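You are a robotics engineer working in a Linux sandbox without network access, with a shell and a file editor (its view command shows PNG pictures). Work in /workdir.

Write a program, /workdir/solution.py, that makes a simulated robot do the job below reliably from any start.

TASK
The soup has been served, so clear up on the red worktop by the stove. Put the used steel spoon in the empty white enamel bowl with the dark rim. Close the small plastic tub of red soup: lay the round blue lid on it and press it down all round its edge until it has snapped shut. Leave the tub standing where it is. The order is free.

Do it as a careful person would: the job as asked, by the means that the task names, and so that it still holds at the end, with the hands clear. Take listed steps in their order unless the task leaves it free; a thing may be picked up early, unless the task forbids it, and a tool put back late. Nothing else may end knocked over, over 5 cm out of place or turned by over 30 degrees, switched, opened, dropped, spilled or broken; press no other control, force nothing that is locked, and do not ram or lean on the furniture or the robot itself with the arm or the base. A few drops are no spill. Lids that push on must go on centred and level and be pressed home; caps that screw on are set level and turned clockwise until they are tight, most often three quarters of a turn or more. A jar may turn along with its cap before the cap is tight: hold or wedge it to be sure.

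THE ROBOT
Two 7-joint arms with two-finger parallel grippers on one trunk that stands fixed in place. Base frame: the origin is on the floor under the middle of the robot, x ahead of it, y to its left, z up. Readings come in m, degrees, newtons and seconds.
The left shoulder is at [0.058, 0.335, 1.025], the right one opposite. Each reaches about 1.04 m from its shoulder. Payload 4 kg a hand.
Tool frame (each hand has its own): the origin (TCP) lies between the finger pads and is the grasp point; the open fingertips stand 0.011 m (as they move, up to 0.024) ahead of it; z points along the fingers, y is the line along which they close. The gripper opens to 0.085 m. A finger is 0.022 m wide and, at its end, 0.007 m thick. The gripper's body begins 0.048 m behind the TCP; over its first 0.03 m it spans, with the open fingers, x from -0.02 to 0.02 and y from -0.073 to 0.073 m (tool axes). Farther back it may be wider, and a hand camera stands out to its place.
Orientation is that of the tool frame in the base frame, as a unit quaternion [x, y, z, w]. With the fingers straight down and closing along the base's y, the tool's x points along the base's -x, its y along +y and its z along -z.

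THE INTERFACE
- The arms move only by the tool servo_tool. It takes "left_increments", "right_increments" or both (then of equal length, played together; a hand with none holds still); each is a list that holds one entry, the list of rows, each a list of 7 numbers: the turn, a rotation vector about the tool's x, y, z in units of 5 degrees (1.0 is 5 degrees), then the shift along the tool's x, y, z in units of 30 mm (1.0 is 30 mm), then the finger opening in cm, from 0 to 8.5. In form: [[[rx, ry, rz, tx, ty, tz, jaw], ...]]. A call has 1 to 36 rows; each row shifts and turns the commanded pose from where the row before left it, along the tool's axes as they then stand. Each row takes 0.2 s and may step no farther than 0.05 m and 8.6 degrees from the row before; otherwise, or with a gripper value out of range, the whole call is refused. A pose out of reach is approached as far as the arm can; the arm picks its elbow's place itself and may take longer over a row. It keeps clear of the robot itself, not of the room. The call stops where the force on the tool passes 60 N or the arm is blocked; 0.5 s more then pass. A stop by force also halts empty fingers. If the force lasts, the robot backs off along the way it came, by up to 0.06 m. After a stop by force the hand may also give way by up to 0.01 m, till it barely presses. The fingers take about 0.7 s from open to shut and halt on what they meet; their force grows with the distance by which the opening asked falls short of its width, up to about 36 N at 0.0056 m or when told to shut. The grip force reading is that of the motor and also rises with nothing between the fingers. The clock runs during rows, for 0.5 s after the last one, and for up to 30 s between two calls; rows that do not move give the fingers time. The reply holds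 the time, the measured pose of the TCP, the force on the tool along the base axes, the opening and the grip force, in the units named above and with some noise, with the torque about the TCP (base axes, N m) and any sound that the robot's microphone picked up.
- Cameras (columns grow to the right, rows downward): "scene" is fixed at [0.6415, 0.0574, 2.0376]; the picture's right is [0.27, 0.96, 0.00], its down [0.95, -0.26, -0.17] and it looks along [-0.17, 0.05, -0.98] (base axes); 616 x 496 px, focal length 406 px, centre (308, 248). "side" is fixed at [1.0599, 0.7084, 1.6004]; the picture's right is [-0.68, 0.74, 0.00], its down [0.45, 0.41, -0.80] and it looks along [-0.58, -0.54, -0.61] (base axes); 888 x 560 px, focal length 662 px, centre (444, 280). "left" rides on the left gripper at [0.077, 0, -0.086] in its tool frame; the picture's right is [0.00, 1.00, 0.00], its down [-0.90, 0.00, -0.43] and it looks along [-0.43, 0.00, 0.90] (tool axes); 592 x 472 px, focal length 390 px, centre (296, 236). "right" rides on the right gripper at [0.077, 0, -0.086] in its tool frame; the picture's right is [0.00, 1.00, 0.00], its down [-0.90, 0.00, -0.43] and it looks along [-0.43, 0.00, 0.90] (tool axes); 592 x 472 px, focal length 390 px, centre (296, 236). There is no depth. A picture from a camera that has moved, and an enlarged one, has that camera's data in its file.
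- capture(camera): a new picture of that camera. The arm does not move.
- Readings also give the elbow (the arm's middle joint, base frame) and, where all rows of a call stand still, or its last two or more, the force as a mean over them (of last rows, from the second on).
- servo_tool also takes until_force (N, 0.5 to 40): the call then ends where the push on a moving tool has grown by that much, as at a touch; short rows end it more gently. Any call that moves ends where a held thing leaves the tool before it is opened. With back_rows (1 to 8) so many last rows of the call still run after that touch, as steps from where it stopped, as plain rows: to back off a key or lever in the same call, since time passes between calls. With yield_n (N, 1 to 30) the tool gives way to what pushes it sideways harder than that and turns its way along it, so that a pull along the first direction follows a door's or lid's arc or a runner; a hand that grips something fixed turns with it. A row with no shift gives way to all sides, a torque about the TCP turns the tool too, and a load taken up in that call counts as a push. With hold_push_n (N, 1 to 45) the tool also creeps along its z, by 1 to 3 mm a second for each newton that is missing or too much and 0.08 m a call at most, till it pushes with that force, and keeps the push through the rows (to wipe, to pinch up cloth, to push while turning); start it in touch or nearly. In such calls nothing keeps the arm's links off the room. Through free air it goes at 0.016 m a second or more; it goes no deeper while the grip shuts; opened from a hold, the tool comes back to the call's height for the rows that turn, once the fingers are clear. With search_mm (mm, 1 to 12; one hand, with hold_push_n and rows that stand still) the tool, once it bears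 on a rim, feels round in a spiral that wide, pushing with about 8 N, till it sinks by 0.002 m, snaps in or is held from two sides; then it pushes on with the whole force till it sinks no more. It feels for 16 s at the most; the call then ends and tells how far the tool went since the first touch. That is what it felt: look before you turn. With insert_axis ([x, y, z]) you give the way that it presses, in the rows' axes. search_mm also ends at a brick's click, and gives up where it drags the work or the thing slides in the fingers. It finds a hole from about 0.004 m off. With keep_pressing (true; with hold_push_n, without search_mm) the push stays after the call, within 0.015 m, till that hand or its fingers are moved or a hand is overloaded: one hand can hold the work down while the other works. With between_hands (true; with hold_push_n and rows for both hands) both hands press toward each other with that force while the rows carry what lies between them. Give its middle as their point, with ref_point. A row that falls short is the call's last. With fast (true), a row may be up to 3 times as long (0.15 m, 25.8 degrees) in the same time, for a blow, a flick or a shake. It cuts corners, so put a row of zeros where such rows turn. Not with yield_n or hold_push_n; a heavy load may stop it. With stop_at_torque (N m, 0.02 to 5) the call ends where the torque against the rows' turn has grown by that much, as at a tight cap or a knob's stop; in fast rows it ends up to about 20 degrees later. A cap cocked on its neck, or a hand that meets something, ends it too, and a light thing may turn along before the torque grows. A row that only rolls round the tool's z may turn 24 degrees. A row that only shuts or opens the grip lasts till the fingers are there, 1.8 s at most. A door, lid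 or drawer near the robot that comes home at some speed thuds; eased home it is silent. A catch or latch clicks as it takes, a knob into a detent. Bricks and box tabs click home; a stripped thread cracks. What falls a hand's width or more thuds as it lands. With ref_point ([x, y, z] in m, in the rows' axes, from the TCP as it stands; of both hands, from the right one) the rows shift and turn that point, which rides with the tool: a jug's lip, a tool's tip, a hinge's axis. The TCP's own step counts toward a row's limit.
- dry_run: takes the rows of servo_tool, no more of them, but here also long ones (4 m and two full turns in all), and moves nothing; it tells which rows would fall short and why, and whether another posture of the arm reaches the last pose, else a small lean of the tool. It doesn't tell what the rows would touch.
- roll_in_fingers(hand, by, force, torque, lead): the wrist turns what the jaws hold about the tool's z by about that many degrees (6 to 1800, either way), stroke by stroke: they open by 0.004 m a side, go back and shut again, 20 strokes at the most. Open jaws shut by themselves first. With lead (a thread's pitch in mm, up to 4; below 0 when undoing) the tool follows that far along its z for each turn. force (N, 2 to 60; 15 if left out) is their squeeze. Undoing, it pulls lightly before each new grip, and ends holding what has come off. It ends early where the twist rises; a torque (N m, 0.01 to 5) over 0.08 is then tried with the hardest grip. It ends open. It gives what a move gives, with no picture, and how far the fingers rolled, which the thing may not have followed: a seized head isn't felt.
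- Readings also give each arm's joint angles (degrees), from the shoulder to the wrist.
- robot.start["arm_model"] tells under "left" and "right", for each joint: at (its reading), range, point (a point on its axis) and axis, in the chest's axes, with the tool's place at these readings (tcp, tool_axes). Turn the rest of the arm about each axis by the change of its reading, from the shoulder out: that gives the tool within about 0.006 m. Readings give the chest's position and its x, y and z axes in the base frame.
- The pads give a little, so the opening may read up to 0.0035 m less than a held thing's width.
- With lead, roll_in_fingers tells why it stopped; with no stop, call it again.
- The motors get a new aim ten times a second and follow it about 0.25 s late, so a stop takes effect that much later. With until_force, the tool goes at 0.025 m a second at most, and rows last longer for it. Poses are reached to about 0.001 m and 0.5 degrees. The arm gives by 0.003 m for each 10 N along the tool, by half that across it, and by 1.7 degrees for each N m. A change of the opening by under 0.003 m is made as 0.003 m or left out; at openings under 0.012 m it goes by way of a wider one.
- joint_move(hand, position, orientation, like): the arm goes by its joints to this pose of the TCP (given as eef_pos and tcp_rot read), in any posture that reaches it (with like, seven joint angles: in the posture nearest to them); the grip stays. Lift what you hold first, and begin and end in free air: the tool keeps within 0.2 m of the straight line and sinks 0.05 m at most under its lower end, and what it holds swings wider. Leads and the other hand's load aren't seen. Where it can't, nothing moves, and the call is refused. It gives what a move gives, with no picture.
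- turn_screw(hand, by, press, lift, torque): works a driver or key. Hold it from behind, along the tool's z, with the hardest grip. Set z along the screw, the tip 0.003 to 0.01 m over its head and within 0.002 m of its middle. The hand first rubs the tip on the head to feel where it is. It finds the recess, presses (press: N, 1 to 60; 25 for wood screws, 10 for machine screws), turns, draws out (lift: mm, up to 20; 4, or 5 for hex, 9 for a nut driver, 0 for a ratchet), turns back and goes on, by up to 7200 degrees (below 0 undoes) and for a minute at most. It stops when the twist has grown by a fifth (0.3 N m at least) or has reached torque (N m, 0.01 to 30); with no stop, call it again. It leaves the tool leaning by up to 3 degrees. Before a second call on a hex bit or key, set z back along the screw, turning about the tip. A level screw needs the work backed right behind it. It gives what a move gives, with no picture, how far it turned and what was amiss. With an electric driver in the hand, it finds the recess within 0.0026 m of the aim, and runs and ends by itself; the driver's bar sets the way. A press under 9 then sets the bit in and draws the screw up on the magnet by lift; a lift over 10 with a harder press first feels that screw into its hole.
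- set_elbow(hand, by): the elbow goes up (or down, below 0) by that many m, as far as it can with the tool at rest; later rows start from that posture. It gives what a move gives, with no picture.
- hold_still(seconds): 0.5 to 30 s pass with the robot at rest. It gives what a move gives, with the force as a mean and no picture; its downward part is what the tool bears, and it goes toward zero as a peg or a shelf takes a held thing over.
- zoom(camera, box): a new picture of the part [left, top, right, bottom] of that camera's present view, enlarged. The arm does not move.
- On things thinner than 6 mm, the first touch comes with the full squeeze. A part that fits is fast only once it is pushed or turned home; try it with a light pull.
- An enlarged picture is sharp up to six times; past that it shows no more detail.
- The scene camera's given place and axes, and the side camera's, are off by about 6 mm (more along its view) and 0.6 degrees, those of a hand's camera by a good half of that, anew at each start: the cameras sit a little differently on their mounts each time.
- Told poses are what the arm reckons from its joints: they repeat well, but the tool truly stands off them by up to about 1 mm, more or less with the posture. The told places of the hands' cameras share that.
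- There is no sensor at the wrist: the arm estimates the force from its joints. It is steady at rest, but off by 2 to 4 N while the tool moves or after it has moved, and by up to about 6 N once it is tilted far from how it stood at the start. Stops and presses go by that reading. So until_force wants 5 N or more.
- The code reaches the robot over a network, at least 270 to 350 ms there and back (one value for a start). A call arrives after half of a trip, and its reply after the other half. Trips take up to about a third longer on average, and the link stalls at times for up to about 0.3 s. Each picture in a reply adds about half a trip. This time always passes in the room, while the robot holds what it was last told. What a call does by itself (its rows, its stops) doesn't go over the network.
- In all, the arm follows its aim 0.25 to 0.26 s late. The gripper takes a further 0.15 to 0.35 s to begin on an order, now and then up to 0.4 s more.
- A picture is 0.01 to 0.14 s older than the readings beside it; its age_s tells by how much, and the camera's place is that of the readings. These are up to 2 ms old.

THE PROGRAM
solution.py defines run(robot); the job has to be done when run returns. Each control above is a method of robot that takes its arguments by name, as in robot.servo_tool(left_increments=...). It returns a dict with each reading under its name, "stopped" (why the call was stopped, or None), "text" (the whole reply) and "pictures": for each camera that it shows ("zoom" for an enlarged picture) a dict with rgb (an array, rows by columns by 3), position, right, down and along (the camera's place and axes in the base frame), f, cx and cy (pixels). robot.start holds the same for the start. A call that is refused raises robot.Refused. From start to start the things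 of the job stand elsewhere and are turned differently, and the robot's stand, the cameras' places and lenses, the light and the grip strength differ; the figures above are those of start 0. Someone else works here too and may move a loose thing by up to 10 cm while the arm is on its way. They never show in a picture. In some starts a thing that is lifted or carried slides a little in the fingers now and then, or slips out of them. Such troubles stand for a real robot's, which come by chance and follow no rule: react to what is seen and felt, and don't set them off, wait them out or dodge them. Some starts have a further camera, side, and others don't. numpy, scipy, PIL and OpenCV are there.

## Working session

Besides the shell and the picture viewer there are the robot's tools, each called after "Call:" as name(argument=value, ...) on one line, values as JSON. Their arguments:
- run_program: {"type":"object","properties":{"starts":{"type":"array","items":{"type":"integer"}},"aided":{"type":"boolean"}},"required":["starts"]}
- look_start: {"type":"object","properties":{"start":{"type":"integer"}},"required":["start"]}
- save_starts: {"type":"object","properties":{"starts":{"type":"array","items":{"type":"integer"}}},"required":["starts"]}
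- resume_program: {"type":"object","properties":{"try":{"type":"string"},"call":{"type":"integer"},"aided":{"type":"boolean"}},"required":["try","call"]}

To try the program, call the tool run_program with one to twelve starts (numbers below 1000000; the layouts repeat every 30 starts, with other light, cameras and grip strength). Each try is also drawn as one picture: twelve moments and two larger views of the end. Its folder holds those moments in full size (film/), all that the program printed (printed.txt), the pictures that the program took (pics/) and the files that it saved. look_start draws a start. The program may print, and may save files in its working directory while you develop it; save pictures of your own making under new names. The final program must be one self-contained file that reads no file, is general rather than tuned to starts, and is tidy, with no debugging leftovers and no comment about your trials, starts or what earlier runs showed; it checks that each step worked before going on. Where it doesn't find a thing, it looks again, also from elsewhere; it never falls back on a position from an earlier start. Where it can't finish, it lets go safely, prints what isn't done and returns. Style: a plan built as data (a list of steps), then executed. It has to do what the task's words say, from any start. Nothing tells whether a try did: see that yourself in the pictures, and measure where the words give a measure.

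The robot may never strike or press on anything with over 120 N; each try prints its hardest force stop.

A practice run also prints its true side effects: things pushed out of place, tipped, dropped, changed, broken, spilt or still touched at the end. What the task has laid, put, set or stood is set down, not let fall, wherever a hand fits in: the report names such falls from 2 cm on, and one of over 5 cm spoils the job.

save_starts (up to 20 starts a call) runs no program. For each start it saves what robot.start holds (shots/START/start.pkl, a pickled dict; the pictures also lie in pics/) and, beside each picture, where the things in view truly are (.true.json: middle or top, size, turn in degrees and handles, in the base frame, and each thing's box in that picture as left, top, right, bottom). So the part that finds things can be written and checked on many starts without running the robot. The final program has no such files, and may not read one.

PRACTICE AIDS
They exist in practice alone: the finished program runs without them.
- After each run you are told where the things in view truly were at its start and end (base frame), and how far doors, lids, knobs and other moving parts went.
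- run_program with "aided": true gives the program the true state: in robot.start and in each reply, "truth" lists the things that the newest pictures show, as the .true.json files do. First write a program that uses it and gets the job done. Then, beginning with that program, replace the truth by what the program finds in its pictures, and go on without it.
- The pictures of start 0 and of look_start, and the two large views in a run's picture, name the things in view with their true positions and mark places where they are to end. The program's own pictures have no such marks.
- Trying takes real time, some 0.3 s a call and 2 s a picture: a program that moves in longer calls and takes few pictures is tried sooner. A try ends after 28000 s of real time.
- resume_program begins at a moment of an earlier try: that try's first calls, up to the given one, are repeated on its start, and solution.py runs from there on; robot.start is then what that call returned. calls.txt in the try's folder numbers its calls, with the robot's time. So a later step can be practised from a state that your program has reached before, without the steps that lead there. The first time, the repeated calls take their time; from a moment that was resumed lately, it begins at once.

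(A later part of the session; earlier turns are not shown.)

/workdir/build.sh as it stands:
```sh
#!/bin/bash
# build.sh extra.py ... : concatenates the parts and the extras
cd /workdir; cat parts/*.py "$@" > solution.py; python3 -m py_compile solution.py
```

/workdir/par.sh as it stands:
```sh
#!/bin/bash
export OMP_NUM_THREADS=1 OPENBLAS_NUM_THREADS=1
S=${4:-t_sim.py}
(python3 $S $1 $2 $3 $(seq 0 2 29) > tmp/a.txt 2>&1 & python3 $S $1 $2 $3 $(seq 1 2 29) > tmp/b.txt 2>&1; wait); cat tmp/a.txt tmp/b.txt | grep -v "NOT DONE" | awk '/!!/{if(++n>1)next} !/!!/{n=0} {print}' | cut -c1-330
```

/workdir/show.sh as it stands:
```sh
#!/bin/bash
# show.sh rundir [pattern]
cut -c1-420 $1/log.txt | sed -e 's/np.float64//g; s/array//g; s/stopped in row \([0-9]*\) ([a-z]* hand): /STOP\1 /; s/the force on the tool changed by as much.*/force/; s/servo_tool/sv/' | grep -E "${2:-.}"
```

```bash
cd /workdir; for s in 129 148; do echo == $s; ./show.sh runs/051_start$s | cut -c1-230; done; ls runs/051_start129 runs/051_start129/pics
```

```text
== 129
  #1 capture scene spoon [0.687, 0.092, 0.914] y20.0 t0 [0.91, 0.919]; bowl [0.877, -0.052, 0.953] y89.0 t0 [0.91, 0.995]; tub [0.731, -0.181, 0.945] y39.0 t0 [0.91, 0.98]; lid [0.631, -0.094, 0.915] y-135.0 t0 [0.91, 0.92]
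    fit_worktop -> (Worktop(corner=([ 0.4708, -0.0582,  0.91  ]), azimuth=(-45.729883315851346)), 0.750)
  #2 joint_move r t=10 [0.3002, -0.4803, 1.1998] F [-2.9, -0.4, -2.6] gap 0.0851 G 0.0 [ 70 -45  34  95  38 104 -24]
  #3 joint_move l t=20 [0.596, 0.1001, 1.2944] F [2.7, 0.1, -0.6] gap 0.0851 G 0.1 [  0  13 -16  62 -19  68  33]
  #4 capture left spoon [0.687, 0.092, 0.914] y20.0 t0 [0.91, 0.919]; bowl [0.877, -0.052, 0.953] y89.0 t0 [0.91, 0.995]; tub [0.731, -0.181, 0.945] y39.0 t0 [0.91, 0.98]; lid [0.631, -0.094, 0.915] y-135.0 t0 [0.91, 0.92]
    fit_worktop -> (Worktop(corner=([ 0.4638, -0.0533,  0.91  ]), azimuth=(-44.92361184996277)), 0.990)
    fit_round -> ([ 0.876  -0.0533  0.994 ], 0.833)
    find_bowl -> [ 0.876  -0.0533  0.994 ]
    fit_spoon -> (Spoon(centre=([0.6855, 0.0905, 0.91  ]), azimuth=(20.18354993055893)), 0.982)
    fit_round -> ([ 0.6298 -0.0952  0.92  ], 1.000)
    fit_tilted_lid -> ([ 0.6298 -0.0952  0.9207], [-0.0014 -0.0217  0.9998], 1.000)
    fit_tilted_lid -> ([ 0.6273 -0.0881  0.9421], [-0.0097 -0.1511  0.9885], 0.667)
    find_lid -> ([ 0.6298 -0.0952  0.92  ], [0. 0. 1.])
    fit_round -> ([ 0.7293 -0.1812  0.98  ], 1.000)
    find_tub -> [ 0.7293 -0.1812  0.98  ]
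Now: put the spoon in the bowl.
    plan_slide -> (left, [ 16.5507  25.5057 -12.5836  53.2789   5.4948 101.6999 -46.9982], [(([0.5055, 0.1392, 1.16  ]), ([[ 0.9386,  0.345 ,  0.    ],
       [ 0.345 , -0.9386,  0.    ],
       [ 0.    ,  0.    , -1.    ]])), (([0.6398, 0.0802, 1.0341]), ([[ 0.9386,  0.345 ,  0.    ],
       [ 0.345 , -0.9386,  0.    ],
       [ 0.    ,  0.    , -1.    ]]))], (-0.040, [[ 0.9386  0.345   0.    ]
 [ 0.345  -0.9386  0.    ]
 [ 0.      0.     -1.    ]], True), [([-0.0211, -0.0049,  0.    ]), (-75.0), (0.0)])
  #5 sv l t=25 [0.596, 0.1002, 1.2946] F [2.6, 0.0, -0.6] gap 0.0396 G 0.1 [  0  13 -16  62 -19  68  33]
  #6 joint_move l t=30 [0.5051, 0.1392, 1.1594] F [0.1, -1.1, -0.5] gap 0.0396 G 0.0 [ 18  25 -10  54   4 102 -46]
  #7 sv l t=33 [0.6397, 0.0804, 1.0334] F [0.8, 1.0, -1.3] gap 0.0396 G 0.0 [ 21  50 -10  32   8  99 -46]
  #8 capture left spoon [0.687, 0.092, 0.914] y20.0 t0 [0.91, 0.919]; bowl [0.877, -0.052, 0.953] y89.0 t0 [0.91, 0.995]; tub [0.731, -0.181, 0.945] y39.0 t0 [0.91, 0.98]; lid [0.631, -0.094, 0.915] y-135.0 t0 [0.91, 0.92]
    fit_spoon -> (Spoon(centre=([0.6867, 0.0907, 0.91  ]), azimuth=(20.164904500027724)), 0.875)
  #9 sv l t=35 [0.6494, 0.0768, 0.9593] F [-0.9, 0.8, -0.8] gap 0.0396 G 0.0 [ 20  52 -10  42   8  87 -47]
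  #10 sv l t=36 [0.6494, 0.0771, 0.9458] F [-2.7, -0.2, -0.8] gap 0.0396 G 0.2 [ 20  52 -10  44   8  84 -47]
  #11 sv l t=37 [0.6494, 0.077, 0.9458] F [-2.7, -0.2, -0.7] gap 0.0396 G 0.0 [ 20  52 -10  44   8  84 -47]
  #12 capture left spoon [0.687, 0.092, 0.914] y20.0 t0 [0.91, 0.919]; bowl [0.877, -0.052, 0.953] y89.0 t0 [0.91, 0.995]; tub [0.731, -0.181, 0.945] y39.0 t0 [0.91, 0.98]; lid [0.631, -0.094, 0.915] y-135.0 t0 [0.91, 0.92]
    fit_spoon -> (Spoon(centre=([0.6866, 0.0909, 0.91  ]), azimuth=(20.163850361730173)), 1.000)
  #13 sv l t=41 [0.6491, 0.0767, 0.9313] F [-0.4, -0.5, 1.0] gap 0.04 G 0.4 [ 20  52  -9  46   7  82 -47] STOP11 force
  #14 sv l t=42 [0.6491, 0.0766, 0.9313] F [-1.0, -0.3, 4.0] gap 0.04 G 0.6 [ 20  52  -9  46   8  82 -47]
  #15 sv l t=44 [0.6498, 0.0771, 0.9333] F [-1.7, 0.7, 7.2] gap 0.0152 G 22.2 [ 20  52  -9  46   8  82 -47]
  #16 sv l t=48 [0.641, 0.1183, 0.9335] F [-2.4, -2.5, 2.8] gap 0.0152 G 21.7 [ 10  50 -24  54  19  80  25]
  #17 sv l t=50 [0.641, 0.1181, 0.9323] F [-1.4, 0.4, 0.1] gap 0.04 G 0.0 [ 10  50 -24  54  19  80  25]
  #18 sv l t=51 [0.6414, 0.1182, 0.9578] F [-1.1, 1.1, -2.0] gap 0.04 G 0.1 [ 11  49 -24  50  18  83  26]
  #19 sv l t=53 [0.6411, 0.1178, 0.988] F [-1.4, 1.7, -2.2] gap 0.04 G 0.1 [ 11  48 -24  46  18  88  26]
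  #20 sv l t=56 [0.516, 0.1653, 1.1599] F [1.2, 0.8, -0.5] gap 0.04 G 0.0 [  5  27 -29  53  13 102  26]
  #21 joint_move l t=58 [0.5872, 0.1062, 1.2943] F [1.8, -1.1, -2.5] gap 0.04 G 0.0 [ -3  12 -19  64 -19  67  33]
  #22 sv l t=60 [0.5872, 0.1063, 1.2945] F [1.8, -1.1, -2.6] gap 0.0851 G 0.0 [ -3  12 -19  64 -19  67  33]
  #23 capture left spoon [0.664, 0.085, 0.914] y-54.0 t0 [0.91, 0.919]; bowl [0.877, -0.052, 0.953] y89.0 t0 [0.91, 0.995]; tub [0.731, -0.181, 0.945] y39.0 t0 [0.91, 0.98]; lid [0.631, -0.094, 0.915] y-135.0 t0 [0.91, 0.92]
    fit_worktop -> (Worktop(corner=([ 0.4637, -0.0531,  0.91  ]), azimuth=(-44.93575147140372)), 0.951)
    fit_round -> ([ 0.8759 -0.0532  0.994 ], 0.789)
    find_bowl -> [ 0.8759 -0.0532  0.994 ]
    fit_spoon -> (Spoon(centre=([0.6626, 0.0842, 0.91  ]), azimuth=(305.4452893459203)), 0.929)
    fit_round -> ([ 0.6295 -0.0949  0.92  ], 1.000)
    fit_tilted_lid -> ([ 0.6295 -0.0948  0.9209], [ 0.0001 -0.0223  0.9998], 1.000)
    fit_tilted_lid -> ([ 0.6281 -0.0878  0.941 ], [ 0.0151 -0.1403  0.99  ], 0.611)
    find_lid -> ([ 0.6295 -0.0949  0.92  ], [0. 0. 1.])
    fit_round -> ([ 0.729  -0.1809  0.98  ], 1.000)
    find_tub -> [ 0.729  -0.1809  0.98  ]
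  #24 joint_move l t=67 [0.7778, 0.3521, 1.2401] F [0.9, 0.0, 0.6] gap 0.0851 G 0.0 [-19  18 -19  91  26  -3  48]
  #25 joint_move l t=71 [0.58, 0.2004, 1.1598] F [4.6, -1.4, -0.1] gap 0.0851 G 0.0 [-33  25 -18 118  80 -73  55]
  #26 sv l t=73 [0.5802, 0.2003, 1.1598] F [4.3, -1.6, 0.1] gap 0.0253 G 0.1 [-33  26 -18 118  80 -73  55]
  #27 sv l t=75 [0.5802, 0.2001, 0.9963] F [3.6, -1.2, 1.6] gap 0.0253 G 0.1 [-31  50 -15 122  77 -77  84]
  #28 capture left spoon [0.664, 0.085, 0.914] y-54.0 t0 [0.91, 0.919]; bowl [0.877, -0.052, 0.953] y89.0 t0 [0.91, 0.995]; tub [0.731, -0.181, 0.945] y39.0 t0 [0.91, 0.98]; lid [0.631, -0.094, 0.915] y-135.0 t0 [0.91, 0.92]
    fit_spoon -> (Spoon(centre=([0.6622, 0.0871, 0.91  ]), azimuth=(305.65894971207183)), 0.750)
  #29 sv l t=78 [0.5881, 0.1896, 0.9115] F [3.3, -0.8, 0.8] gap 0.0253 G 0.0 [-28  63 -14 119  75 -79  94]
  #30 sv l t=79 [0.5879, 0.1911, 0.9117] F [3.2, -1.3, 0.4] gap 0.0253 G 0.0 [-28  63 -14 119  76 -79  94]
  #31 sv l t=81 [0.6088, 0.1624, 0.9116] F [2.6, -0.9, 0.1] gap 0.0253 G 0.2 [-24  63 -16 117  71 -77  94]
  #32 sv l t=83 [0.6088, 0.1625, 0.9112] F [2.7, -0.8, 0.1] gap 0.0028 G 17.2 [-24  63 -16 117  71 -77  94]
  #33 sv l t=84 [0.6093, 0.1615, 0.9313] F [1.7, 0.4, -1.3] gap 0.0028 G 17.1 [-25  60 -16 118  71 -76  92]
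  #34 sv l t=86 [0.6091, 0.1617, 1.0466] F [4.4, -0.9, -0.6] gap 0.0028 G 17.0 [-27  43 -20 120  71 -71  77]
  #35 sv l t=90 [0.7717, -0.0535, 1.1348] F [0.3, 1.0, 1.1] gap 0.0028 G 17.7 [ 57  49  52  48 -13  48  60]
  #36 capture left spoon [0.848, -0.052, 1.079] y0.0 t38 [1.02, 1.138]; bowl [0.877, -0.052, 0.953] y89.0 t0 [0.91, 0.995]; tub [0.731, -0.181, 0.945] y39.0 t0 [0.91, 0.98]; lid [0.631, -0.094, 0.915] y-135.0 t0 [0.91, 0.92]
    fit_round -> ([ 0.8748 -0.0529  0.994 ], 0.867)
  #37 sv l t=96 [0.7702, -0.0533, 1.0441] F [0.0, 0.2, 0.9] gap 0.0032 G 17.1 [ 60  52  50  61 -12  34  58]
  #38 sv l t=98 [0.7704, -0.0529, 1.0242] F [0.2, -0.4, 1.9] gap 0.0032 G 17.0 [ 60  53  50  63 -12  32  57]
  #39 sv l t=100 [0.7706, -0.0532, 1.0255] F [-0.8, 0.3, 1.6] gap 0.02 G 0.1 [ 60  53  50  63 -12  32  57]
  #40 sv l t=101 [0.7545, -0.0531, 1.0372] F [2.3, 0.6, 0.3] gap 0.02 G 0.1 [ 63  50  51  66 -11  32  57]
  #41 sv l t=103 [0.7313, -0.053, 1.0563] F [-0.2, 1.4, 0.2] gap 0.02 G 0.1 [ 66  48  54  68 -12  32  57]
  #42 sv l t=105 [0.6684, 0.0091, 1.1595] F [1.7, -0.5, -1.8] gap 0.02 G 0.1 [75 33 60 77 -5 37 61]
  #43 joint_move l t=108 [0.5866, 0.1067, 1.2945] F [0.7, -0.2, -1.8] gap 0.02 G 0.1 [ 28  10  23  66 -32  70  40]
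  #44 sv l t=110 [0.5865, 0.1066, 1.2947] F [0.6, -0.3, -1.8] gap 0.0851 G 0.1 [ 28  10  23  66 -32  70  40]
  #45 capture left spoon [0.845, -0.052, 0.966] y0.0 t38 [0.907, 1.026]; bowl [0.877, -0.052, 0.953] y89.0 t0 [0.91, 0.995]; tub [0.731, -0.181, 0.945] y39.0 t0 [0.91, 0.98]; lid [0.631, -0.094, 0.915] y-135.0 t0 [0.91, 0.92]
    fit_worktop -> (Worktop(corner=([ 0.4639, -0.053 ,  0.91  ]), azimuth=(-44.988829069011715)), 0.990)
    fit_round -> ([ 0.8773 -0.0541  0.994 ], 0.744)
    find_bowl -> [ 0.8773 -0.0541  0.994 ]
    fit_spoon -> (Spoon(centre=([ 0.9304, -0.2399,  0.91  ]), azimuth=(225.66492186106)), 0.357)
    find_handle -> [ 0.7746 -0.0577  1.0201]
    fit_round -> ([ 0.6298 -0.095   0.92  ], 1.000)
    fit_tilted_lid -> ([ 0.6298 -0.0949  0.9208], [ 0.0056 -0.019   0.9998], 1.000)
    fit_tilted_lid -> ([ 0.6282 -0.088   0.9405], [ 0.0192 -0.1361  0.9905], 0.622)
    find_lid -> ([ 0.6298 -0.095   0.92  ], [0. 0. 1.])
    fit_round -> ([ 0.7292 -0.1811  0.98  ], 1.000)
    find_tub -> [ 0.7292 -0.1811  0.98  ]
Done: put the spoon in the bowl.
== 148
  #1 capture scene spoon [0.677, 0.12, 0.914] y-138.0 t0 [0.91, 0.919]; bowl [0.837, -0.012, 0.953] y-135.0 t0 [0.91, 0.995]; tub [0.685, -0.175, 0.945] y-44.0 t0 [0.91, 0.98]; lid [0.564, -0.072, 0.915] y-135.0 t0 [0.91, 0.92]
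    fit_worktop -> (Worktop(corner=([ 0.4694, -0.0668,  0.91  ]), azimuth=(-44.90840651344009)), 0.967)
  #2 joint_move r t=9 [0.2999, -0.4801, 1.1999] F [1.0, -0.7, 2.1] gap 0.0851 G 0.0 [ 13 -22  34  95   6  85  21]
  #3 joint_move l t=18 [0.5924, 0.0929, 1.2946] F [1.7, -0.7, -0.6] gap 0.0851 G 0.0 [  2  12 -15  63 -18  66  31]
  #4 capture left spoon [0.677, 0.12, 0.914] y-138.0 t0 [0.91, 0.919]; bowl [0.837, -0.012, 0.953] y-135.0 t0 [0.91, 0.995]; tub [0.685, -0.175, 0.945] y-44.0 t0 [0.91, 0.98]; lid [0.564, -0.072, 0.915] y-135.0 t0 [0.91, 0.92]
    fit_worktop -> (Worktop(corner=([ 0.465 , -0.0501,  0.91  ]), azimuth=(-44.884239917299766)), 0.787)
    fit_round -> ([ 0.8379 -0.0112  0.994 ], 0.844)
    find_bowl -> [ 0.8379 -0.0112  0.994 ]
    fit_spoon -> (Spoon(centre=([0.7383, 0.1814, 0.91  ]), azimuth=(215.65908711703585)), 0.204)
    find_handle -> None
    fit_round -> ([ 0.5644 -0.0705  0.92  ], 1.000)
    fit_tilted_lid -> ([ 0.5643 -0.0702  0.9227], [-0.0147 -0.0447  0.9989], 1.000)
    fit_tilted_lid -> ([ 0.7712 -0.3119  0.986 ], [-0.0785  0.12    0.9897], 0.167)
    find_lid -> ([ 0.5644 -0.0705  0.92  ], [0. 0. 1.])
    fit_round -> ([ 0.6843 -0.1728  0.98  ], 0.930)
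    find_tub -> [ 0.6843 -0.1728  0.98  ]
  #5 joint_move l t=22 [0.7424, 0.0424, 1.1853] F [2.6, -0.2, -0.3] gap 0.0851 G 0.0 [  2  32 -22  59 -14  46  35]
  #6 capture left spoon [0.677, 0.12, 0.914] y-138.0 t0 [0.91, 0.919]; bowl [0.837, -0.012, 0.953] y-135.0 t0 [0.91, 0.995]; tub [0.685, -0.175, 0.945] y-44.0 t0 [0.91, 0.98]; lid [0.564, -0.072, 0.915] y-135.0 t0 [0.91, 0.92]
    fit_worktop -> (Worktop(corner=([ 0.4644, -0.0507,  0.91  ]), azimuth=(-44.685147534046926)), 0.286)
    fit_spoon -> (Spoon(centre=([ 0.7411, -0.2011,  0.91  ]), azimuth=(124.73487441497934)), 0.226)
    find_handle -> None
  #7 joint_move l t=25 [0.5396, 0.145, 1.1847] F [2.3, -0.6, -0.1] gap 0.0851 G 0.1 [-14   4 -22  92 -29  52  49]
  #8 capture left spoon [0.677, 0.12, 0.914] y-138.0 t0 [0.91, 0.919]; bowl [0.837, -0.012, 0.953] y-135.0 t0 [0.91, 0.995]; tub [0.685, -0.175, 0.945] y-44.0 t0 [0.91, 0.98]; lid [0.564, -0.072, 0.915] y-135.0 t0 [0.91, 0.92]
    fit_worktop -> (Worktop(corner=([ 0.4658, -0.051 ,  0.91  ]), azimuth=(-44.78574679085922)), 0.775)
    fit_spoon -> (Spoon(centre=([0.6777, 0.1216, 0.91  ]), azimuth=(221.88841114468454)), 0.714)
Now: put the spoon in the bowl.
    plan_slide -> (left, [  9.5812  25.5512 -11.3234  53.0557   4.96   101.7908 -60.6729], [(([0.5279, 0.2001, 1.16  ]), ([[ 0.7444,  0.6677, -0.    ],
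       [ 0.6677, -0.7444, -0.    ],
       [-0.    ,  0.    , -1.    ]])), (([0.6689, 0.1594, 1.0341]), ([[ 0.7444,  0.6677, -0.    ],
       [ 0.6677, -0.7444, -0.    ],
       [-0.    ,  0.    , -1.    ]]))], (-0.040, [[ 0.7444  0.6677 -0.    ]
 [ 0.6677 -0.7444 -0.    ]
 [-0.      0.     -1.    ]], True), [([-0.0122, -0.0327,  0.    ]), (75.0), (0.0)])
  #9 sv l t=29 [0.54, 0.1454, 1.1848] F [2.3, -0.4, 0.0] gap 0.04 G 0.2 [-14   4 -22  92 -29  53  49]
  #10 joint_move l t=36 [0.5278, 0.1997, 1.1597] F [0.2, -0.2, 0.3] gap 0.04 G 0.1 [ 10  25 -11  53   4 101 -60]
  #11 sv l t=38 [0.6691, 0.1592, 1.0341] F [0.9, -0.7, 2.5] gap 0.04 G 0.0 [ 14  50  -8  31   6  99 -59]
  #12 capture left spoon [0.677, 0.12, 0.914] y-138.0 t0 [0.91, 0.919]; bowl [0.837, -0.012, 0.953] y-135.0 t0 [0.91, 0.995]; tub [0.685, -0.175, 0.945] y-44.0 t0 [0.91, 0.98]; lid [0.564, -0.072, 0.915] y-135.0 t0 [0.91, 0.92]
    fit_spoon -> (Spoon(centre=([0.6767, 0.1211, 0.91  ]), azimuth=(221.46259812932163)), 0.596)
  #13 sv l t=40 [0.7065, 0.1473, 0.9582] F [-0.1, -0.2, 1.3] gap 0.04 G 0.1 [ 14  59  -7  27   6  94 -59]
  #14 sv l t=42 [0.7066, 0.1474, 0.9459] F [0.0, 0.3, 2.0] gap 0.04 G 0.2 [ 14  59  -7  30   6  92 -59]
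  #15 sv l t=43 [0.7066, 0.1474, 0.9462] F [0.0, -0.4, 1.8] gap 0.04 G 0.0 [ 14  59  -7  30   6  92 -59]
  #16 capture left spoon [0.677, 0.12, 0.914] y-138.0 t0 [0.91, 0.919]; bowl [0.837, -0.012, 0.953] y-135.0 t0 [0.91, 0.995]; tub [0.685, -0.175, 0.945] y-44.0 t0 [0.91, 0.98]; lid [0.564, -0.072, 0.915] y-135.0 t0 [0.91, 0.92]
    fit_spoon -> (Spoon(centre=([0.677, 0.121, 0.91 ]), azimuth=(221.54840248321153)), 0.525)
  #17 sv l t=46 [0.7064, 0.1474, 0.9325] F [-1.1, 0.4, 2.0] gap 0.04 G 0.2 [ 14  58  -7  32   6  89 -59] STOP11 force
  #18 sv l t=47 [0.7066, 0.1473, 0.9324] F [-1.1, 0.1, 4.6] gap 0.04 G 0.5 [ 14  58  -7  32   6  89 -59]
  #19 sv l t=49 [0.7069, 0.148, 0.9343] F [-0.7, -0.4, 8.3] gap 0.0152 G 42.6 [ 14  58  -7  33   6  89 -59]
  #20 sv l t=54 [0.6473, 0.1239, 0.9343] F [0.8, 0.4, 3.2] gap 0.0152 G 42.9 [  22   48    8   53   -6   79 -133]
  #21 sv l t=55 [0.6477, 0.1246, 0.9331] F [0.3, -0.3, 1.7] gap 0.0405 G 0.1 [  22   48    8   53   -6   79 -133]
  #22 sv l t=57 [0.6477, 0.1246, 0.9587] F [0.4, 0.0, 0.6] gap 0.0405 G 0.1 [  22   47    8   50   -6   82 -133]
  #23 sv l t=58 [0.6477, 0.1244, 0.9881] F [0.2, 0.8, 0.0] gap 0.0405 G 0.0 [  22   47    8   46   -6   88 -133]
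  #24 sv l t=61 [0.5184, 0.1708, 1.1602] F [1.6, -0.7, -0.5] gap 0.0405 G 0.0 [  24   25    9   54   -4  101 -133]
  #25 joint_move l t=71 [0.5882, 0.1095, 1.295] F [3.2, -1.1, -0.4] gap 0.0405 G 0.0 [ -4  12 -20  64 -18  67  32]
  #26 sv l t=72 [0.5883, 0.1095, 1.2948] F [3.1, -1.0, -0.5] gap 0.0851 G 0.0 [ -4  12 -20  64 -18  67  32]
  #27 capture left spoon [0.666, 0.088, 0.914] y-62.0 t0 [0.91, 0.919]; bowl [0.837, -0.012, 0.953] y-135.0 t0 [0.91, 0.995]; tub [0.685, -0.175, 0.945] y-44.0 t0 [0.91, 0.98]; lid [0.564, -0.072, 0.915] y-135.0 t0 [0.91, 0.92]
    fit_worktop -> (Worktop(corner=([ 0.4657, -0.0501,  0.91  ]), azimuth=(-44.950661338073495)), 0.732)
    fit_round -> ([ 0.8381 -0.0111  0.994 ], 0.867)
    find_bowl -> [ 0.8381 -0.0111  0.994 ]
    fit_spoon -> (Spoon(centre=([0.6665, 0.0899, 0.91  ]), azimuth=(297.2140438918532)), 0.554)
    fit_round -> ([ 0.5643 -0.0704  0.92  ], 1.000)
    fit_tilted_lid -> ([ 0.564  -0.0703  0.9216], [-0.0315 -0.04    0.9987], 1.000)
    fit_tilted_lid -> ([ 0.8072 -0.0197  0.9885], [-0.0659  0.0701  0.9954], 0.089)
    find_lid -> ([ 0.5643 -0.0704  0.92  ], [0. 0. 1.])
    fit_round -> ([ 0.6842 -0.1724  0.98  ], 0.921)
    find_tub -> [ 0.6842 -0.1724  0.98  ]
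  #28 joint_move l t=79 [0.8087, 0.3593, 1.2362] F [2.7, -2.6, 1.5] gap 0.0851 G 0.0 [-26  24 -30  84  31   1  47]
  #29 joint_move l t=83 [0.6015, 0.2164, 1.1595] F [2.8, 1.4, -1.8] gap 0.0851 G 0.1 [-48  37 -39 105  97 -66  46]
  #30 sv l t=85 [0.6014, 0.2162, 1.1597] F [3.3, 1.1, -1.3] gap 0.0249 G 0.1 [-48  37 -39 105  97 -66  46]
  #31 sv l t=87 [0.6012, 0.2158, 0.996] F [3.4, 1.2, -1.3] gap 0.0249 G 0.1 [-44  58 -34 109  97 -63  70]
  #32 capture left spoon [0.666, 0.088, 0.914] y-62.0 t0 [0.91, 0.919]; bowl [0.837, -0.012, 0.953] y-135.0 t0 [0.91, 0.995]; tub [0.685, -0.175, 0.945] y-44.0 t0 [0.91, 0.98]; lid [0.564, -0.072, 0.915] y-135.0 t0 [0.91, 0.92]
    fit_spoon -> (Spoon(centre=([0.6669, 0.0875, 0.91  ]), azimuth=(297.70169813531766)), 0.518)
  #33 sv l t=90 [0.6078, 0.1995, 0.9111] F [3.9, 1.9, -0.6] gap 0.0249 G 0.1 [-41  69 -32 106  96 -61  80]
  #34 sv l t=91 [0.6083, 0.2005, 0.9123] F [3.4, 2.3, -0.9] gap 0.0249 G 0.0 [-41  69 -32 106  96 -61  80]
  #35 sv l t=93 [0.624, 0.1696, 0.9114] F [3.4, 0.7, -1.2] gap 0.0249 G 0.1 [-38  70 -33 105  92 -59  82]
  #36 sv l t=95 [0.624, 0.1697, 0.9118] F [3.3, 0.4, -1.3] gap 0.0029 G 37.5 [-38  70 -33 105  92 -59  82]
  #37 sv l t=96 [0.6245, 0.1688, 0.931] F [3.0, 1.5, -2.7] gap 0.0029 G 38.0 [-38  67 -34 106  91 -59  80]
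  #38 sv l t=99 [0.6241, 0.1688, 1.0471] F [2.4, 1.1, -2.0] gap 0.0029 G 38.1 [-40  52 -39 108  91 -57  66]
  #39 sv l t=103 [0.733, -0.0115, 1.1357] F [2.4, -4.2, 0.0] gap 0.0029 G 37.5 [ 65  42  57  65 -15  40  66]
  #40 capture left spoon [0.81, -0.011, 1.079] y1.0 t38 [1.02, 1.138]; bowl [0.837, -0.012, 0.953] y-135.0 t0 [0.91, 0.995]; tub [0.685, -0.175, 0.945] y-44.0 t0 [0.91, 0.98]; lid [0.564, -0.072, 0.915] y-135.0 t0 [0.91, 0.92]
    fit_round -> ([ 0.8375 -0.0114  0.994 ], 0.911)
  #41 sv l t=108 [0.7319, -0.0115, 1.0439] F [3.0, -2.3, 1.7] gap 0.0029 G 37.8 [ 66  46  54  76 -16  26  64]
  #42 sv l t=111 [0.732, -0.0106, 1.0246] F [1.0, -2.7, 0.9] gap 0.0029 G 37.9 [ 66  47  53  78 -16  24  64]
  #43 sv l t=112 [0.7317, -0.011, 1.0253] F [1.0, -2.7, 1.3] gap 0.02 G 0.1 [ 66  47  53  78 -16  24  64]
  #44 sv l t=114 [0.7166, -0.0111, 1.0373] F [2.5, -2.1, -0.8] gap 0.02 G 0.1 [ 68  45  55  80 -15  24  63]
  #45 sv l t=116 [0.693, -0.0114, 1.0554] F [2.3, -2.7, 1.1] gap 0.02 G 0.1 [ 72  42  58  82 -13  25  62]
  #46 sv l t=117 [0.6686, 0.013, 1.1595] F [2.3, -2.8, -0.8] gap 0.02 G 0.0 [76 33 63 78 -9 37 64]
  #47 joint_move l t=121 [0.5885, 0.1099, 1.2952] F [1.4, -0.4, 0.3] gap 0.02 G 0.0 [ 27  11  22  65 -32  70  40]
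  #48 sv l t=122 [0.5887, 0.1098, 1.2946] F [1.4, -1.0, 0.3] gap 0.0847 G 0.1 [ 27  11  22  65 -32  70  40]
  #49 capture left spoon [0.807, -0.01, 0.965] y1.0 t38 [0.906, 1.025]; bowl [0.837, -0.012, 0.953] y-135.0 t0 [0.91, 0.995]; tub [0.685, -0.175, 0.945] y-44.0 t0 [0.91, 0.98]; lid [0.564, -0.072, 0.915] y-135.0 t0 [0.91, 0.92]
    fit_worktop -> (Worktop(corner=([ 0.4657, -0.0504,  0.91  ]), azimuth=(-44.87921799839293)), 0.750)
    fit_round -> ([ 0.8384 -0.0113  0.994 ], 0.867)
    find_bowl -> [ 0.8384 -0.0113  0.994 ]
    fit_spoon -> (Spoon(centre=([ 0.6368, -0.215 ,  0.91  ]), azimuth=(71.45731246882322)), 0.196)
    find_handle -> [ 0.7331 -0.0143  1.0166]
    fit_round -> ([ 0.5644 -0.0704  0.92  ], 1.000)
    fit_tilted_lid -> ([ 0.5641 -0.07    0.9225], [-0.0285 -0.046   0.9985], 1.000)
    fit_tilted_lid -> ([ 0.5637 -0.0628  0.9466], [-0.0171 -0.1859  0.9824], 0.702)
    find_lid -> ([ 0.5644 -0.0704  0.92  ], [0. 0. 1.])
    fit_round -> ([ 0.6844 -0.1725  0.98  ], 0.921)
    find_tub -> [ 0.6844 -0.1725  0.98  ]
Done: put the spoon in the bowl.
runs/051_start129:
calls.txt
film
film.png
log.txt
pics
printed.txt
solution.py

runs/051_start129/pics:
000_left.json
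000_left.png
000_right.json
000_right.png
000_scene.json
000_scene.png
000_side.json
000_side.png
001_scene.json
001_scene.png
006_left.json
006_left.png
012_left.json
012_left.png
017_left.json
017_left.png
031_left.json
031_left.png
038_left.json
038_left.png
049_left.json
049_left.png
061_left.json
061_left.png
```

View /workdir/runs/051_start129/film.png

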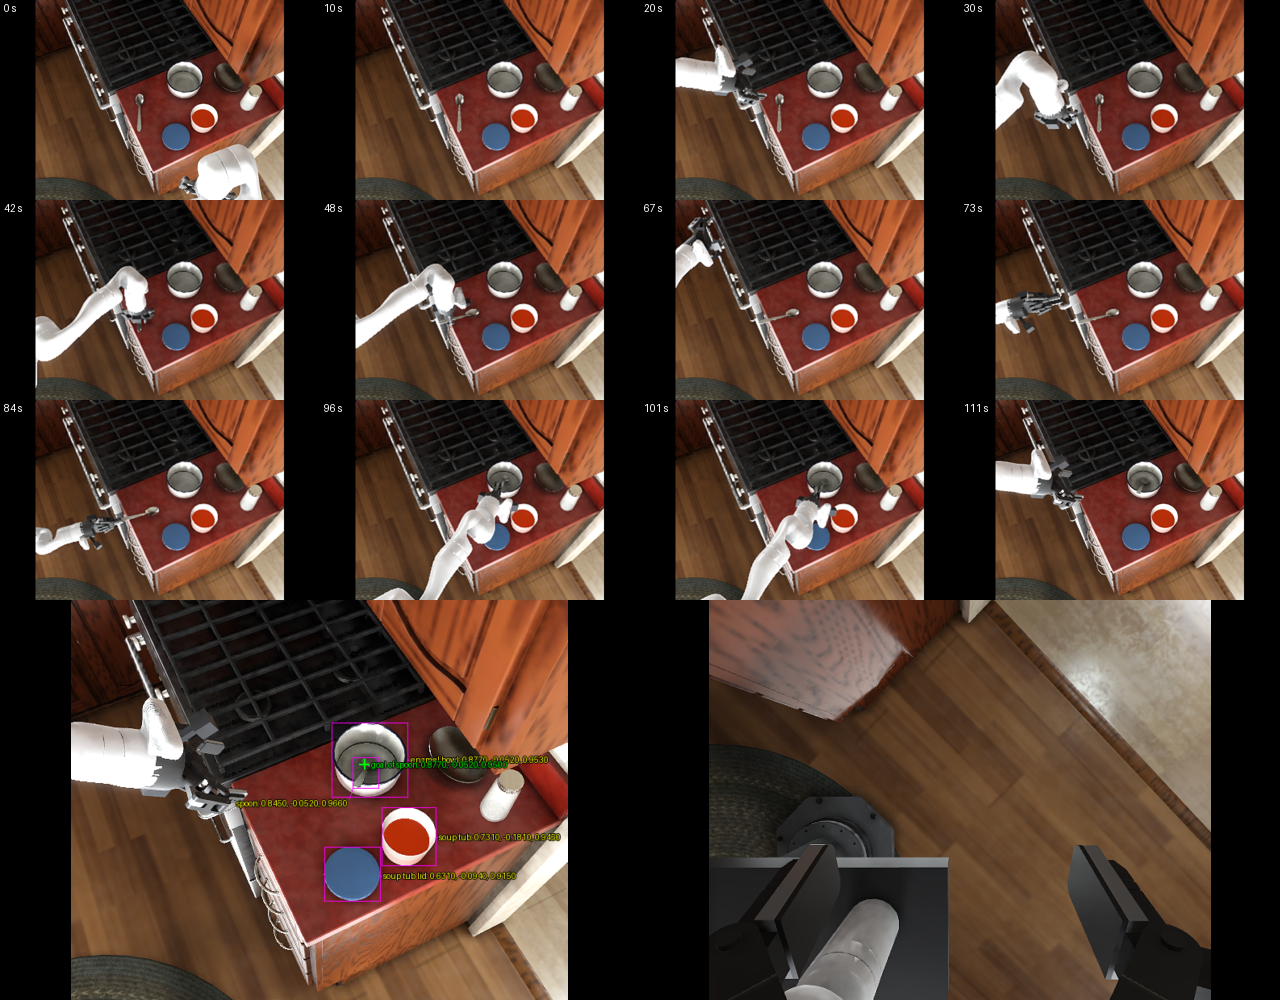

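```bash
cd /workdir; cat t_sim.py; cat t_sim_hooks.py | head -60
```

```text
"""Planning-only simulation: kinematic robot, true scene instead of vision."""
import sys, time, pickle, copy, io, contextlib
exec(''.join(open(f).read() for f in sorted(__import__('glob').glob('parts/*.py'))))
import dev
np.set_printoptions(suppress=True, precision=3, linewidth=200)
L = pickle.load(open('tmp/layouts.pkl', 'rb'))
calibrate = lambda *a: None
class Fake:
    class Refused(Exception): pass
    def __init__(s, n):
        s.start = dev.start(n); s.r = {k: v for k, v in s.start.items() if k.startswith(('left_', 'right_'))}
        s.ch = {h: Chain(s.start['arm_model'][h], np.array(s.start['chest position']), np.array(s.start['chest axes'])) for h in ('left', 'right')}
        s.aim = {h: (np.array(s.r[h + '_eef_pos']), Rotation.from_quat(s.r[h + '_tcp_rot']).as_matrix()) for h in s.ch}
        s.width = 0; s.n = 0; s.jm = 0
    def reply(s, h, q, pose):
        s.n += 1; s.aim[h] = pose
        s.r.update({h + '_joint angles': q, h + '_eef_pos': pose[0], h + '_tcp_rot': Rotation.from_matrix(pose[1]).as_quat()})
        return dict(s.r, stopped=None, text='heard: snap' if s.snap else '')
    snap = False
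    def servo_tool(s, left_increments=None, right_increments=None, **o):
        h = 'left' if left_increments else 'right'; p, R = s.aim[h]; q = np.array(s.r[h + '_joint angles'])
        for row in (left_increments or right_increments)[0]:
            if o.get('until_force', 0) >= 12 and (p + 0.02 * R[:, 2])[2] < 0.98: s.r[h + '_finger_gap'] = row[6] / 100; return dict(s.reply(h, q, (p, R)), stopped='as much as was asked')
            assert np.linalg.norm(row[:3]) * 5 <= 8.6 and np.linalg.norm(row[3:6]) * 0.03 <= 0.05 and 0 <= row[6] <= 8.5, row
            p = p + R @ np.array(row[3:6]) * 0.03; R = R @ Rotation.from_rotvec(np.radians(5 * np.array(row[:3]))).as_matrix()
            qq, ok = s.ch[h].solve(q[None], (p[None], R[None]), 4); q = qq[0]
            rng = s.ch[h].range
            if not ok[0] or (q < rng[:, 0]).any() or (q > rng[:, 1]).any(): print('!! unreachable', h, p, q, ok)
            room = Room(W.top, [], None, 0.45)
            if p[2] > 0.95 and not room.is_clear(s.ch[h].balls(q[None], row[6] / 100) - [0, 0, 0, 0.005])[0]: print('!! collision', h, p, q)
        s.r[h + '_finger_gap'] = max(row[6] / 100, s.width)
        return s.reply(h, q, (p, R))
    def joint_move(s, hand, position, like, orientation):
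        pose = np.array(position), Rotation.from_quat(orientation).as_matrix(); s.jm += 1
        q = s.ch[hand].solve(np.array([like]), (pose[0][None], pose[1][None]), 5)[0][0]
        return s.reply(hand, q, pose)
    def capture(s, **k): return None
exec(open('t_sim_hooks.py').read())
def displace(W, name, rng):
    for _ in range(1000):
        d = rng.uniform(0.04, 0.1) * heading(rng.uniform(0, 360))
        sp = Spoon(W.spoon.centre + d * (name == 'spoon'), W.spoon.azimuth + (name == 'spoon') * rng.uniform(-25, 25))
        P = {k: getattr(W, k) + d * (name == k) for k in ('lid', 'tub', 'bowl')}; Rr = dict(lid=0.058, tub=0.055, bowl=0.076)
        pts = sp.point(np.linspace(-0.09, 0.09, 10)); l = W.top.local(pts)
        ok = l[:, :2].min() > 0.01 and l[:, 1].max() < 0.39 and l[:, 0].max() < 0.42
        for k in P:
            l = W.top.local(P[k]); ok &= apart(pts, P[k]).min() > Rr[k] + 0.022
            if k == name: ok &= l[:2].min() > Rr[k] * 0.8 and l[1] < 0.41 - Rr[k] and l[0] < 0.45 - Rr[k]
            for j in P: ok &= j == k or apart(P[j], P[k]) > Rr[j] + Rr[k] + 0.01
        if ok:
            W.spoon = sp
            for k in P: setattr(W, k, P[k])
            return
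def one(n, moved, seed):
    global W, ROBOT
    l = L[n]; W = Scene(Worktop(l['corner'], -45.), l['bowl'], l['tub'], l['lid'], Spoon(*l['spoon']), lid_up=UP)
    if moved != 'none': displace(W, moved, np.random.default_rng(seed * 100 + n))
    if ONLY == 'lid': W.spoon, W.handle = None, W.bowl + [-0.103, 0, 0.025]
    desc = 'spoon %s %s lid %s tub %s bowl %s' % (W.spoon and W.top.local(W.spoon.centre)[:2], W.spoon and round(W.spoon.azimuth), *(W.top.local(x)[:2] for x in (W.lid, W.tub, W.bowl)))
    ROBOT = Fake(n); out = io.StringIO(); t = time.time(); NOTES.clear()
    with contextlib.redirect_stdout(out): run(ROBOT)
    lines = [x for x in out.getvalue().splitlines() if not x.startswith(('Now', 'Done', '  ', 'LAY', 'SEAT'))]
    print(n, moved, seed, '%.0fs' % (time.time() - t), 'jm', ROBOT.jm, *NOTES, ('\n   ' + desc + '\n   ' + '\n   '.join(list(dict.fromkeys(x[:110] for x in lines))[:5])) if lines else '', flush=True)
if __name__ == '__main__':
    ONLY, moved, seed = sys.argv[1], sys.argv[2], int(sys.argv[3])
    if ONLY == 'spoon': del PLAN[1:]
    for n in (list(map(int, sys.argv[4:])) or range(30)): one(n, moved, seed)
NOTES = []
Arm.look = lambda self: None
locate_worktop = lambda job: W.top
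def survey(job):
    job.scene.top = W.top
    look_from(job, *VANTAGES[0]); job.scene = copy.deepcopy(W)
look_at_spoon = lambda job: job.scene.spoon
def look_at_lid(job, most=0): W.lid = job.scene.lid
TOUCH = {}
def touch_down(arm, pose, press):
    arm.move(pose); return pose[0][2]
_withdraw = Arm.withdraw
def withdraw(self, top): TOUCH['end'] = self.aim; _withdraw(self, top)
Arm.withdraw = withdraw
def after(name):
    def deco(g):
        f = globals()[name]
        def h(job, *a): return g(f, job, *a)
        globals()[name] = h
        for goal in PLAN: goal.steps[:] = [h if s is f else s for s in goal.steps]
    return deco
_ps = plan_slide
def plan_slide(job):
    t = time.time(); r = _ps(job); TOUCH['plan'] = r; ROBOT.width = handle_width(r[3][0]) * r[3][2]; NOTES.append('(%.0fs)' % (time.time() - t)); return r
@after('slide_spoon')
def _(f, job):
    f(job); ROBOT.width = 0; side, _, _, (along, axes, pinched), (shift, twist, lead) = TOUCH['plan']
    W.spoon = Spoon(W.spoon.centre + shift, W.spoon.azimuth + twist)
    NOTES.append('%s%s[tilt %.0f tw %.0f ld %.1f -> v %.2f sk %.0f]' % (side[0], 'pinch' if pinched else 'PRESS', np.degrees(np.arccos(min(1, -axes[2, 2]))), twist, lead, W.top.local(W.spoon.centre)[1], wrap(W.spoon.azimuth + 45)))
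@after('pick_up_spoon')
def _(f, job):
    ROBOT.width = 0.003; f(job)
@after('set_spoon_in_bowl')
def _(f, job):
    f(job); ROBOT.width = 0
    W.spoon, W.handle = None, W.bowl - 0.103 * heading(job.way[1]) + 0.025 * UP; NOTES.append('roll %d az %d' % job.way[:2])
@after('slide_lid')
def _(f, job): f(job); NOTES.append('slide(%.2f %.2f)' % tuple(W.top.local(W.lid)[:2]))
@after('pick_up_lid')
def _(f, job): ROBOT.width = 0.0097; f(job)
View0 = type('V', (), dict(pale=0)); Arm.look = lambda self: View0
shows_lid = shows_bowl = lambda *a: True
fit_tilted_lid = lambda view, guess, *a, **k: (guess, UP, 1); fit_round = lambda view, image, shape, guess, *a: (guess, 1)
@after('lay_lid')
def _(f, job):
    _sj = job.arm.set_jaws
    def sj(o): ROBOT.width = 0; _sj(o)
    job.arm.set_jaws = sj
    f(job); del job.arm.set_jaws; a = np.random.uniform(-90, 0); W.lid = W.tub + 0.008 * UP + 0.004 * heading(a); W.lid_up = unit(UP + 0.07 * heading(a)); NOTES.append('off%.0f' % a)
@after('centre_lid')
def _(f, job):
    f(job); W.lid = W.tub + 0.005 * UP; W.lid_up = UP; ROBOT.snap = True
```

```bash
cd /workdir; time ./par.sh lid none 0; ./build.sh xdev.py
```

```text
0 none 0 4s jm 16 slide(0.08 0.02) off-10 
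2 none 0 4s jm 16 slide(0.16 0.02) off-76 
4 none 0 5s jm 19 slide(0.13 0.02) off-84 
6 none 0 4s jm 16 slide(0.12 0.02) off-33 
8 none 0 4s jm 16 slide(0.15 0.02) off-73 
10 none 0 4s jm 16 slide(0.17 0.02) off-90 
12 none 0 4s jm 16 slide(0.17 0.02) off-53 
14 none 0 4s jm 16 slide(0.08 0.02) off-32 
16 none 0 4s jm 18 slide(0.15 0.02) off-17 
18 none 0 4s jm 17 slide(0.07 0.02) off-31 
20 none 0 5s jm 18 slide(0.08 0.02) off-47 
22 none 0 4s jm 16 slide(0.17 0.02) off-34 
24 none 0 4s jm 16 slide(0.12 0.02) off-26 
26 none 0 6s jm 17 slide(0.11 0.02) off-47 
28 none 0 3s jm 16 slide(0.08 0.02) off-41 
1 none 0 5s jm 18 slide(0.16 0.02) off-35 
3 none 0 4s jm 16 slide(0.15 0.02) off-70 
5 none 0 4s jm 16 slide(0.17 0.02) off-34 
7 none 0 4s jm 16 slide(0.13 0.02) off-16 
9 none 0 4s jm 16 slide(0.14 0.02) off-53 
11 none 0 4s jm 16 slide(0.12 0.02) off-21 
13 none 0 4s jm 16 slide(0.08 0.02) off-89 
15 none 0 4s jm 16 slide(0.17 0.02) off-11 
17 none 0 4s jm 17 slide(0.13 0.02) off-76 
19 none 0 4s jm 16 slide(0.15 0.02) off-21 
21 none 0 4s jm 16 slide(0.13 0.02) off-26 
23 none 0 4s jm 16 slide(0.17 0.02) off-85 
25 none 0 5s jm 16 slide(0.15 0.02) off-71 
27 none 0 3s jm 16 slide(0.15 0.02) off-48 
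29 none 0 4s jm 16 slide(0.15 0.02) off-56 
real	1m2.681s
user	1m57.306s
sys	0m4.376s
```

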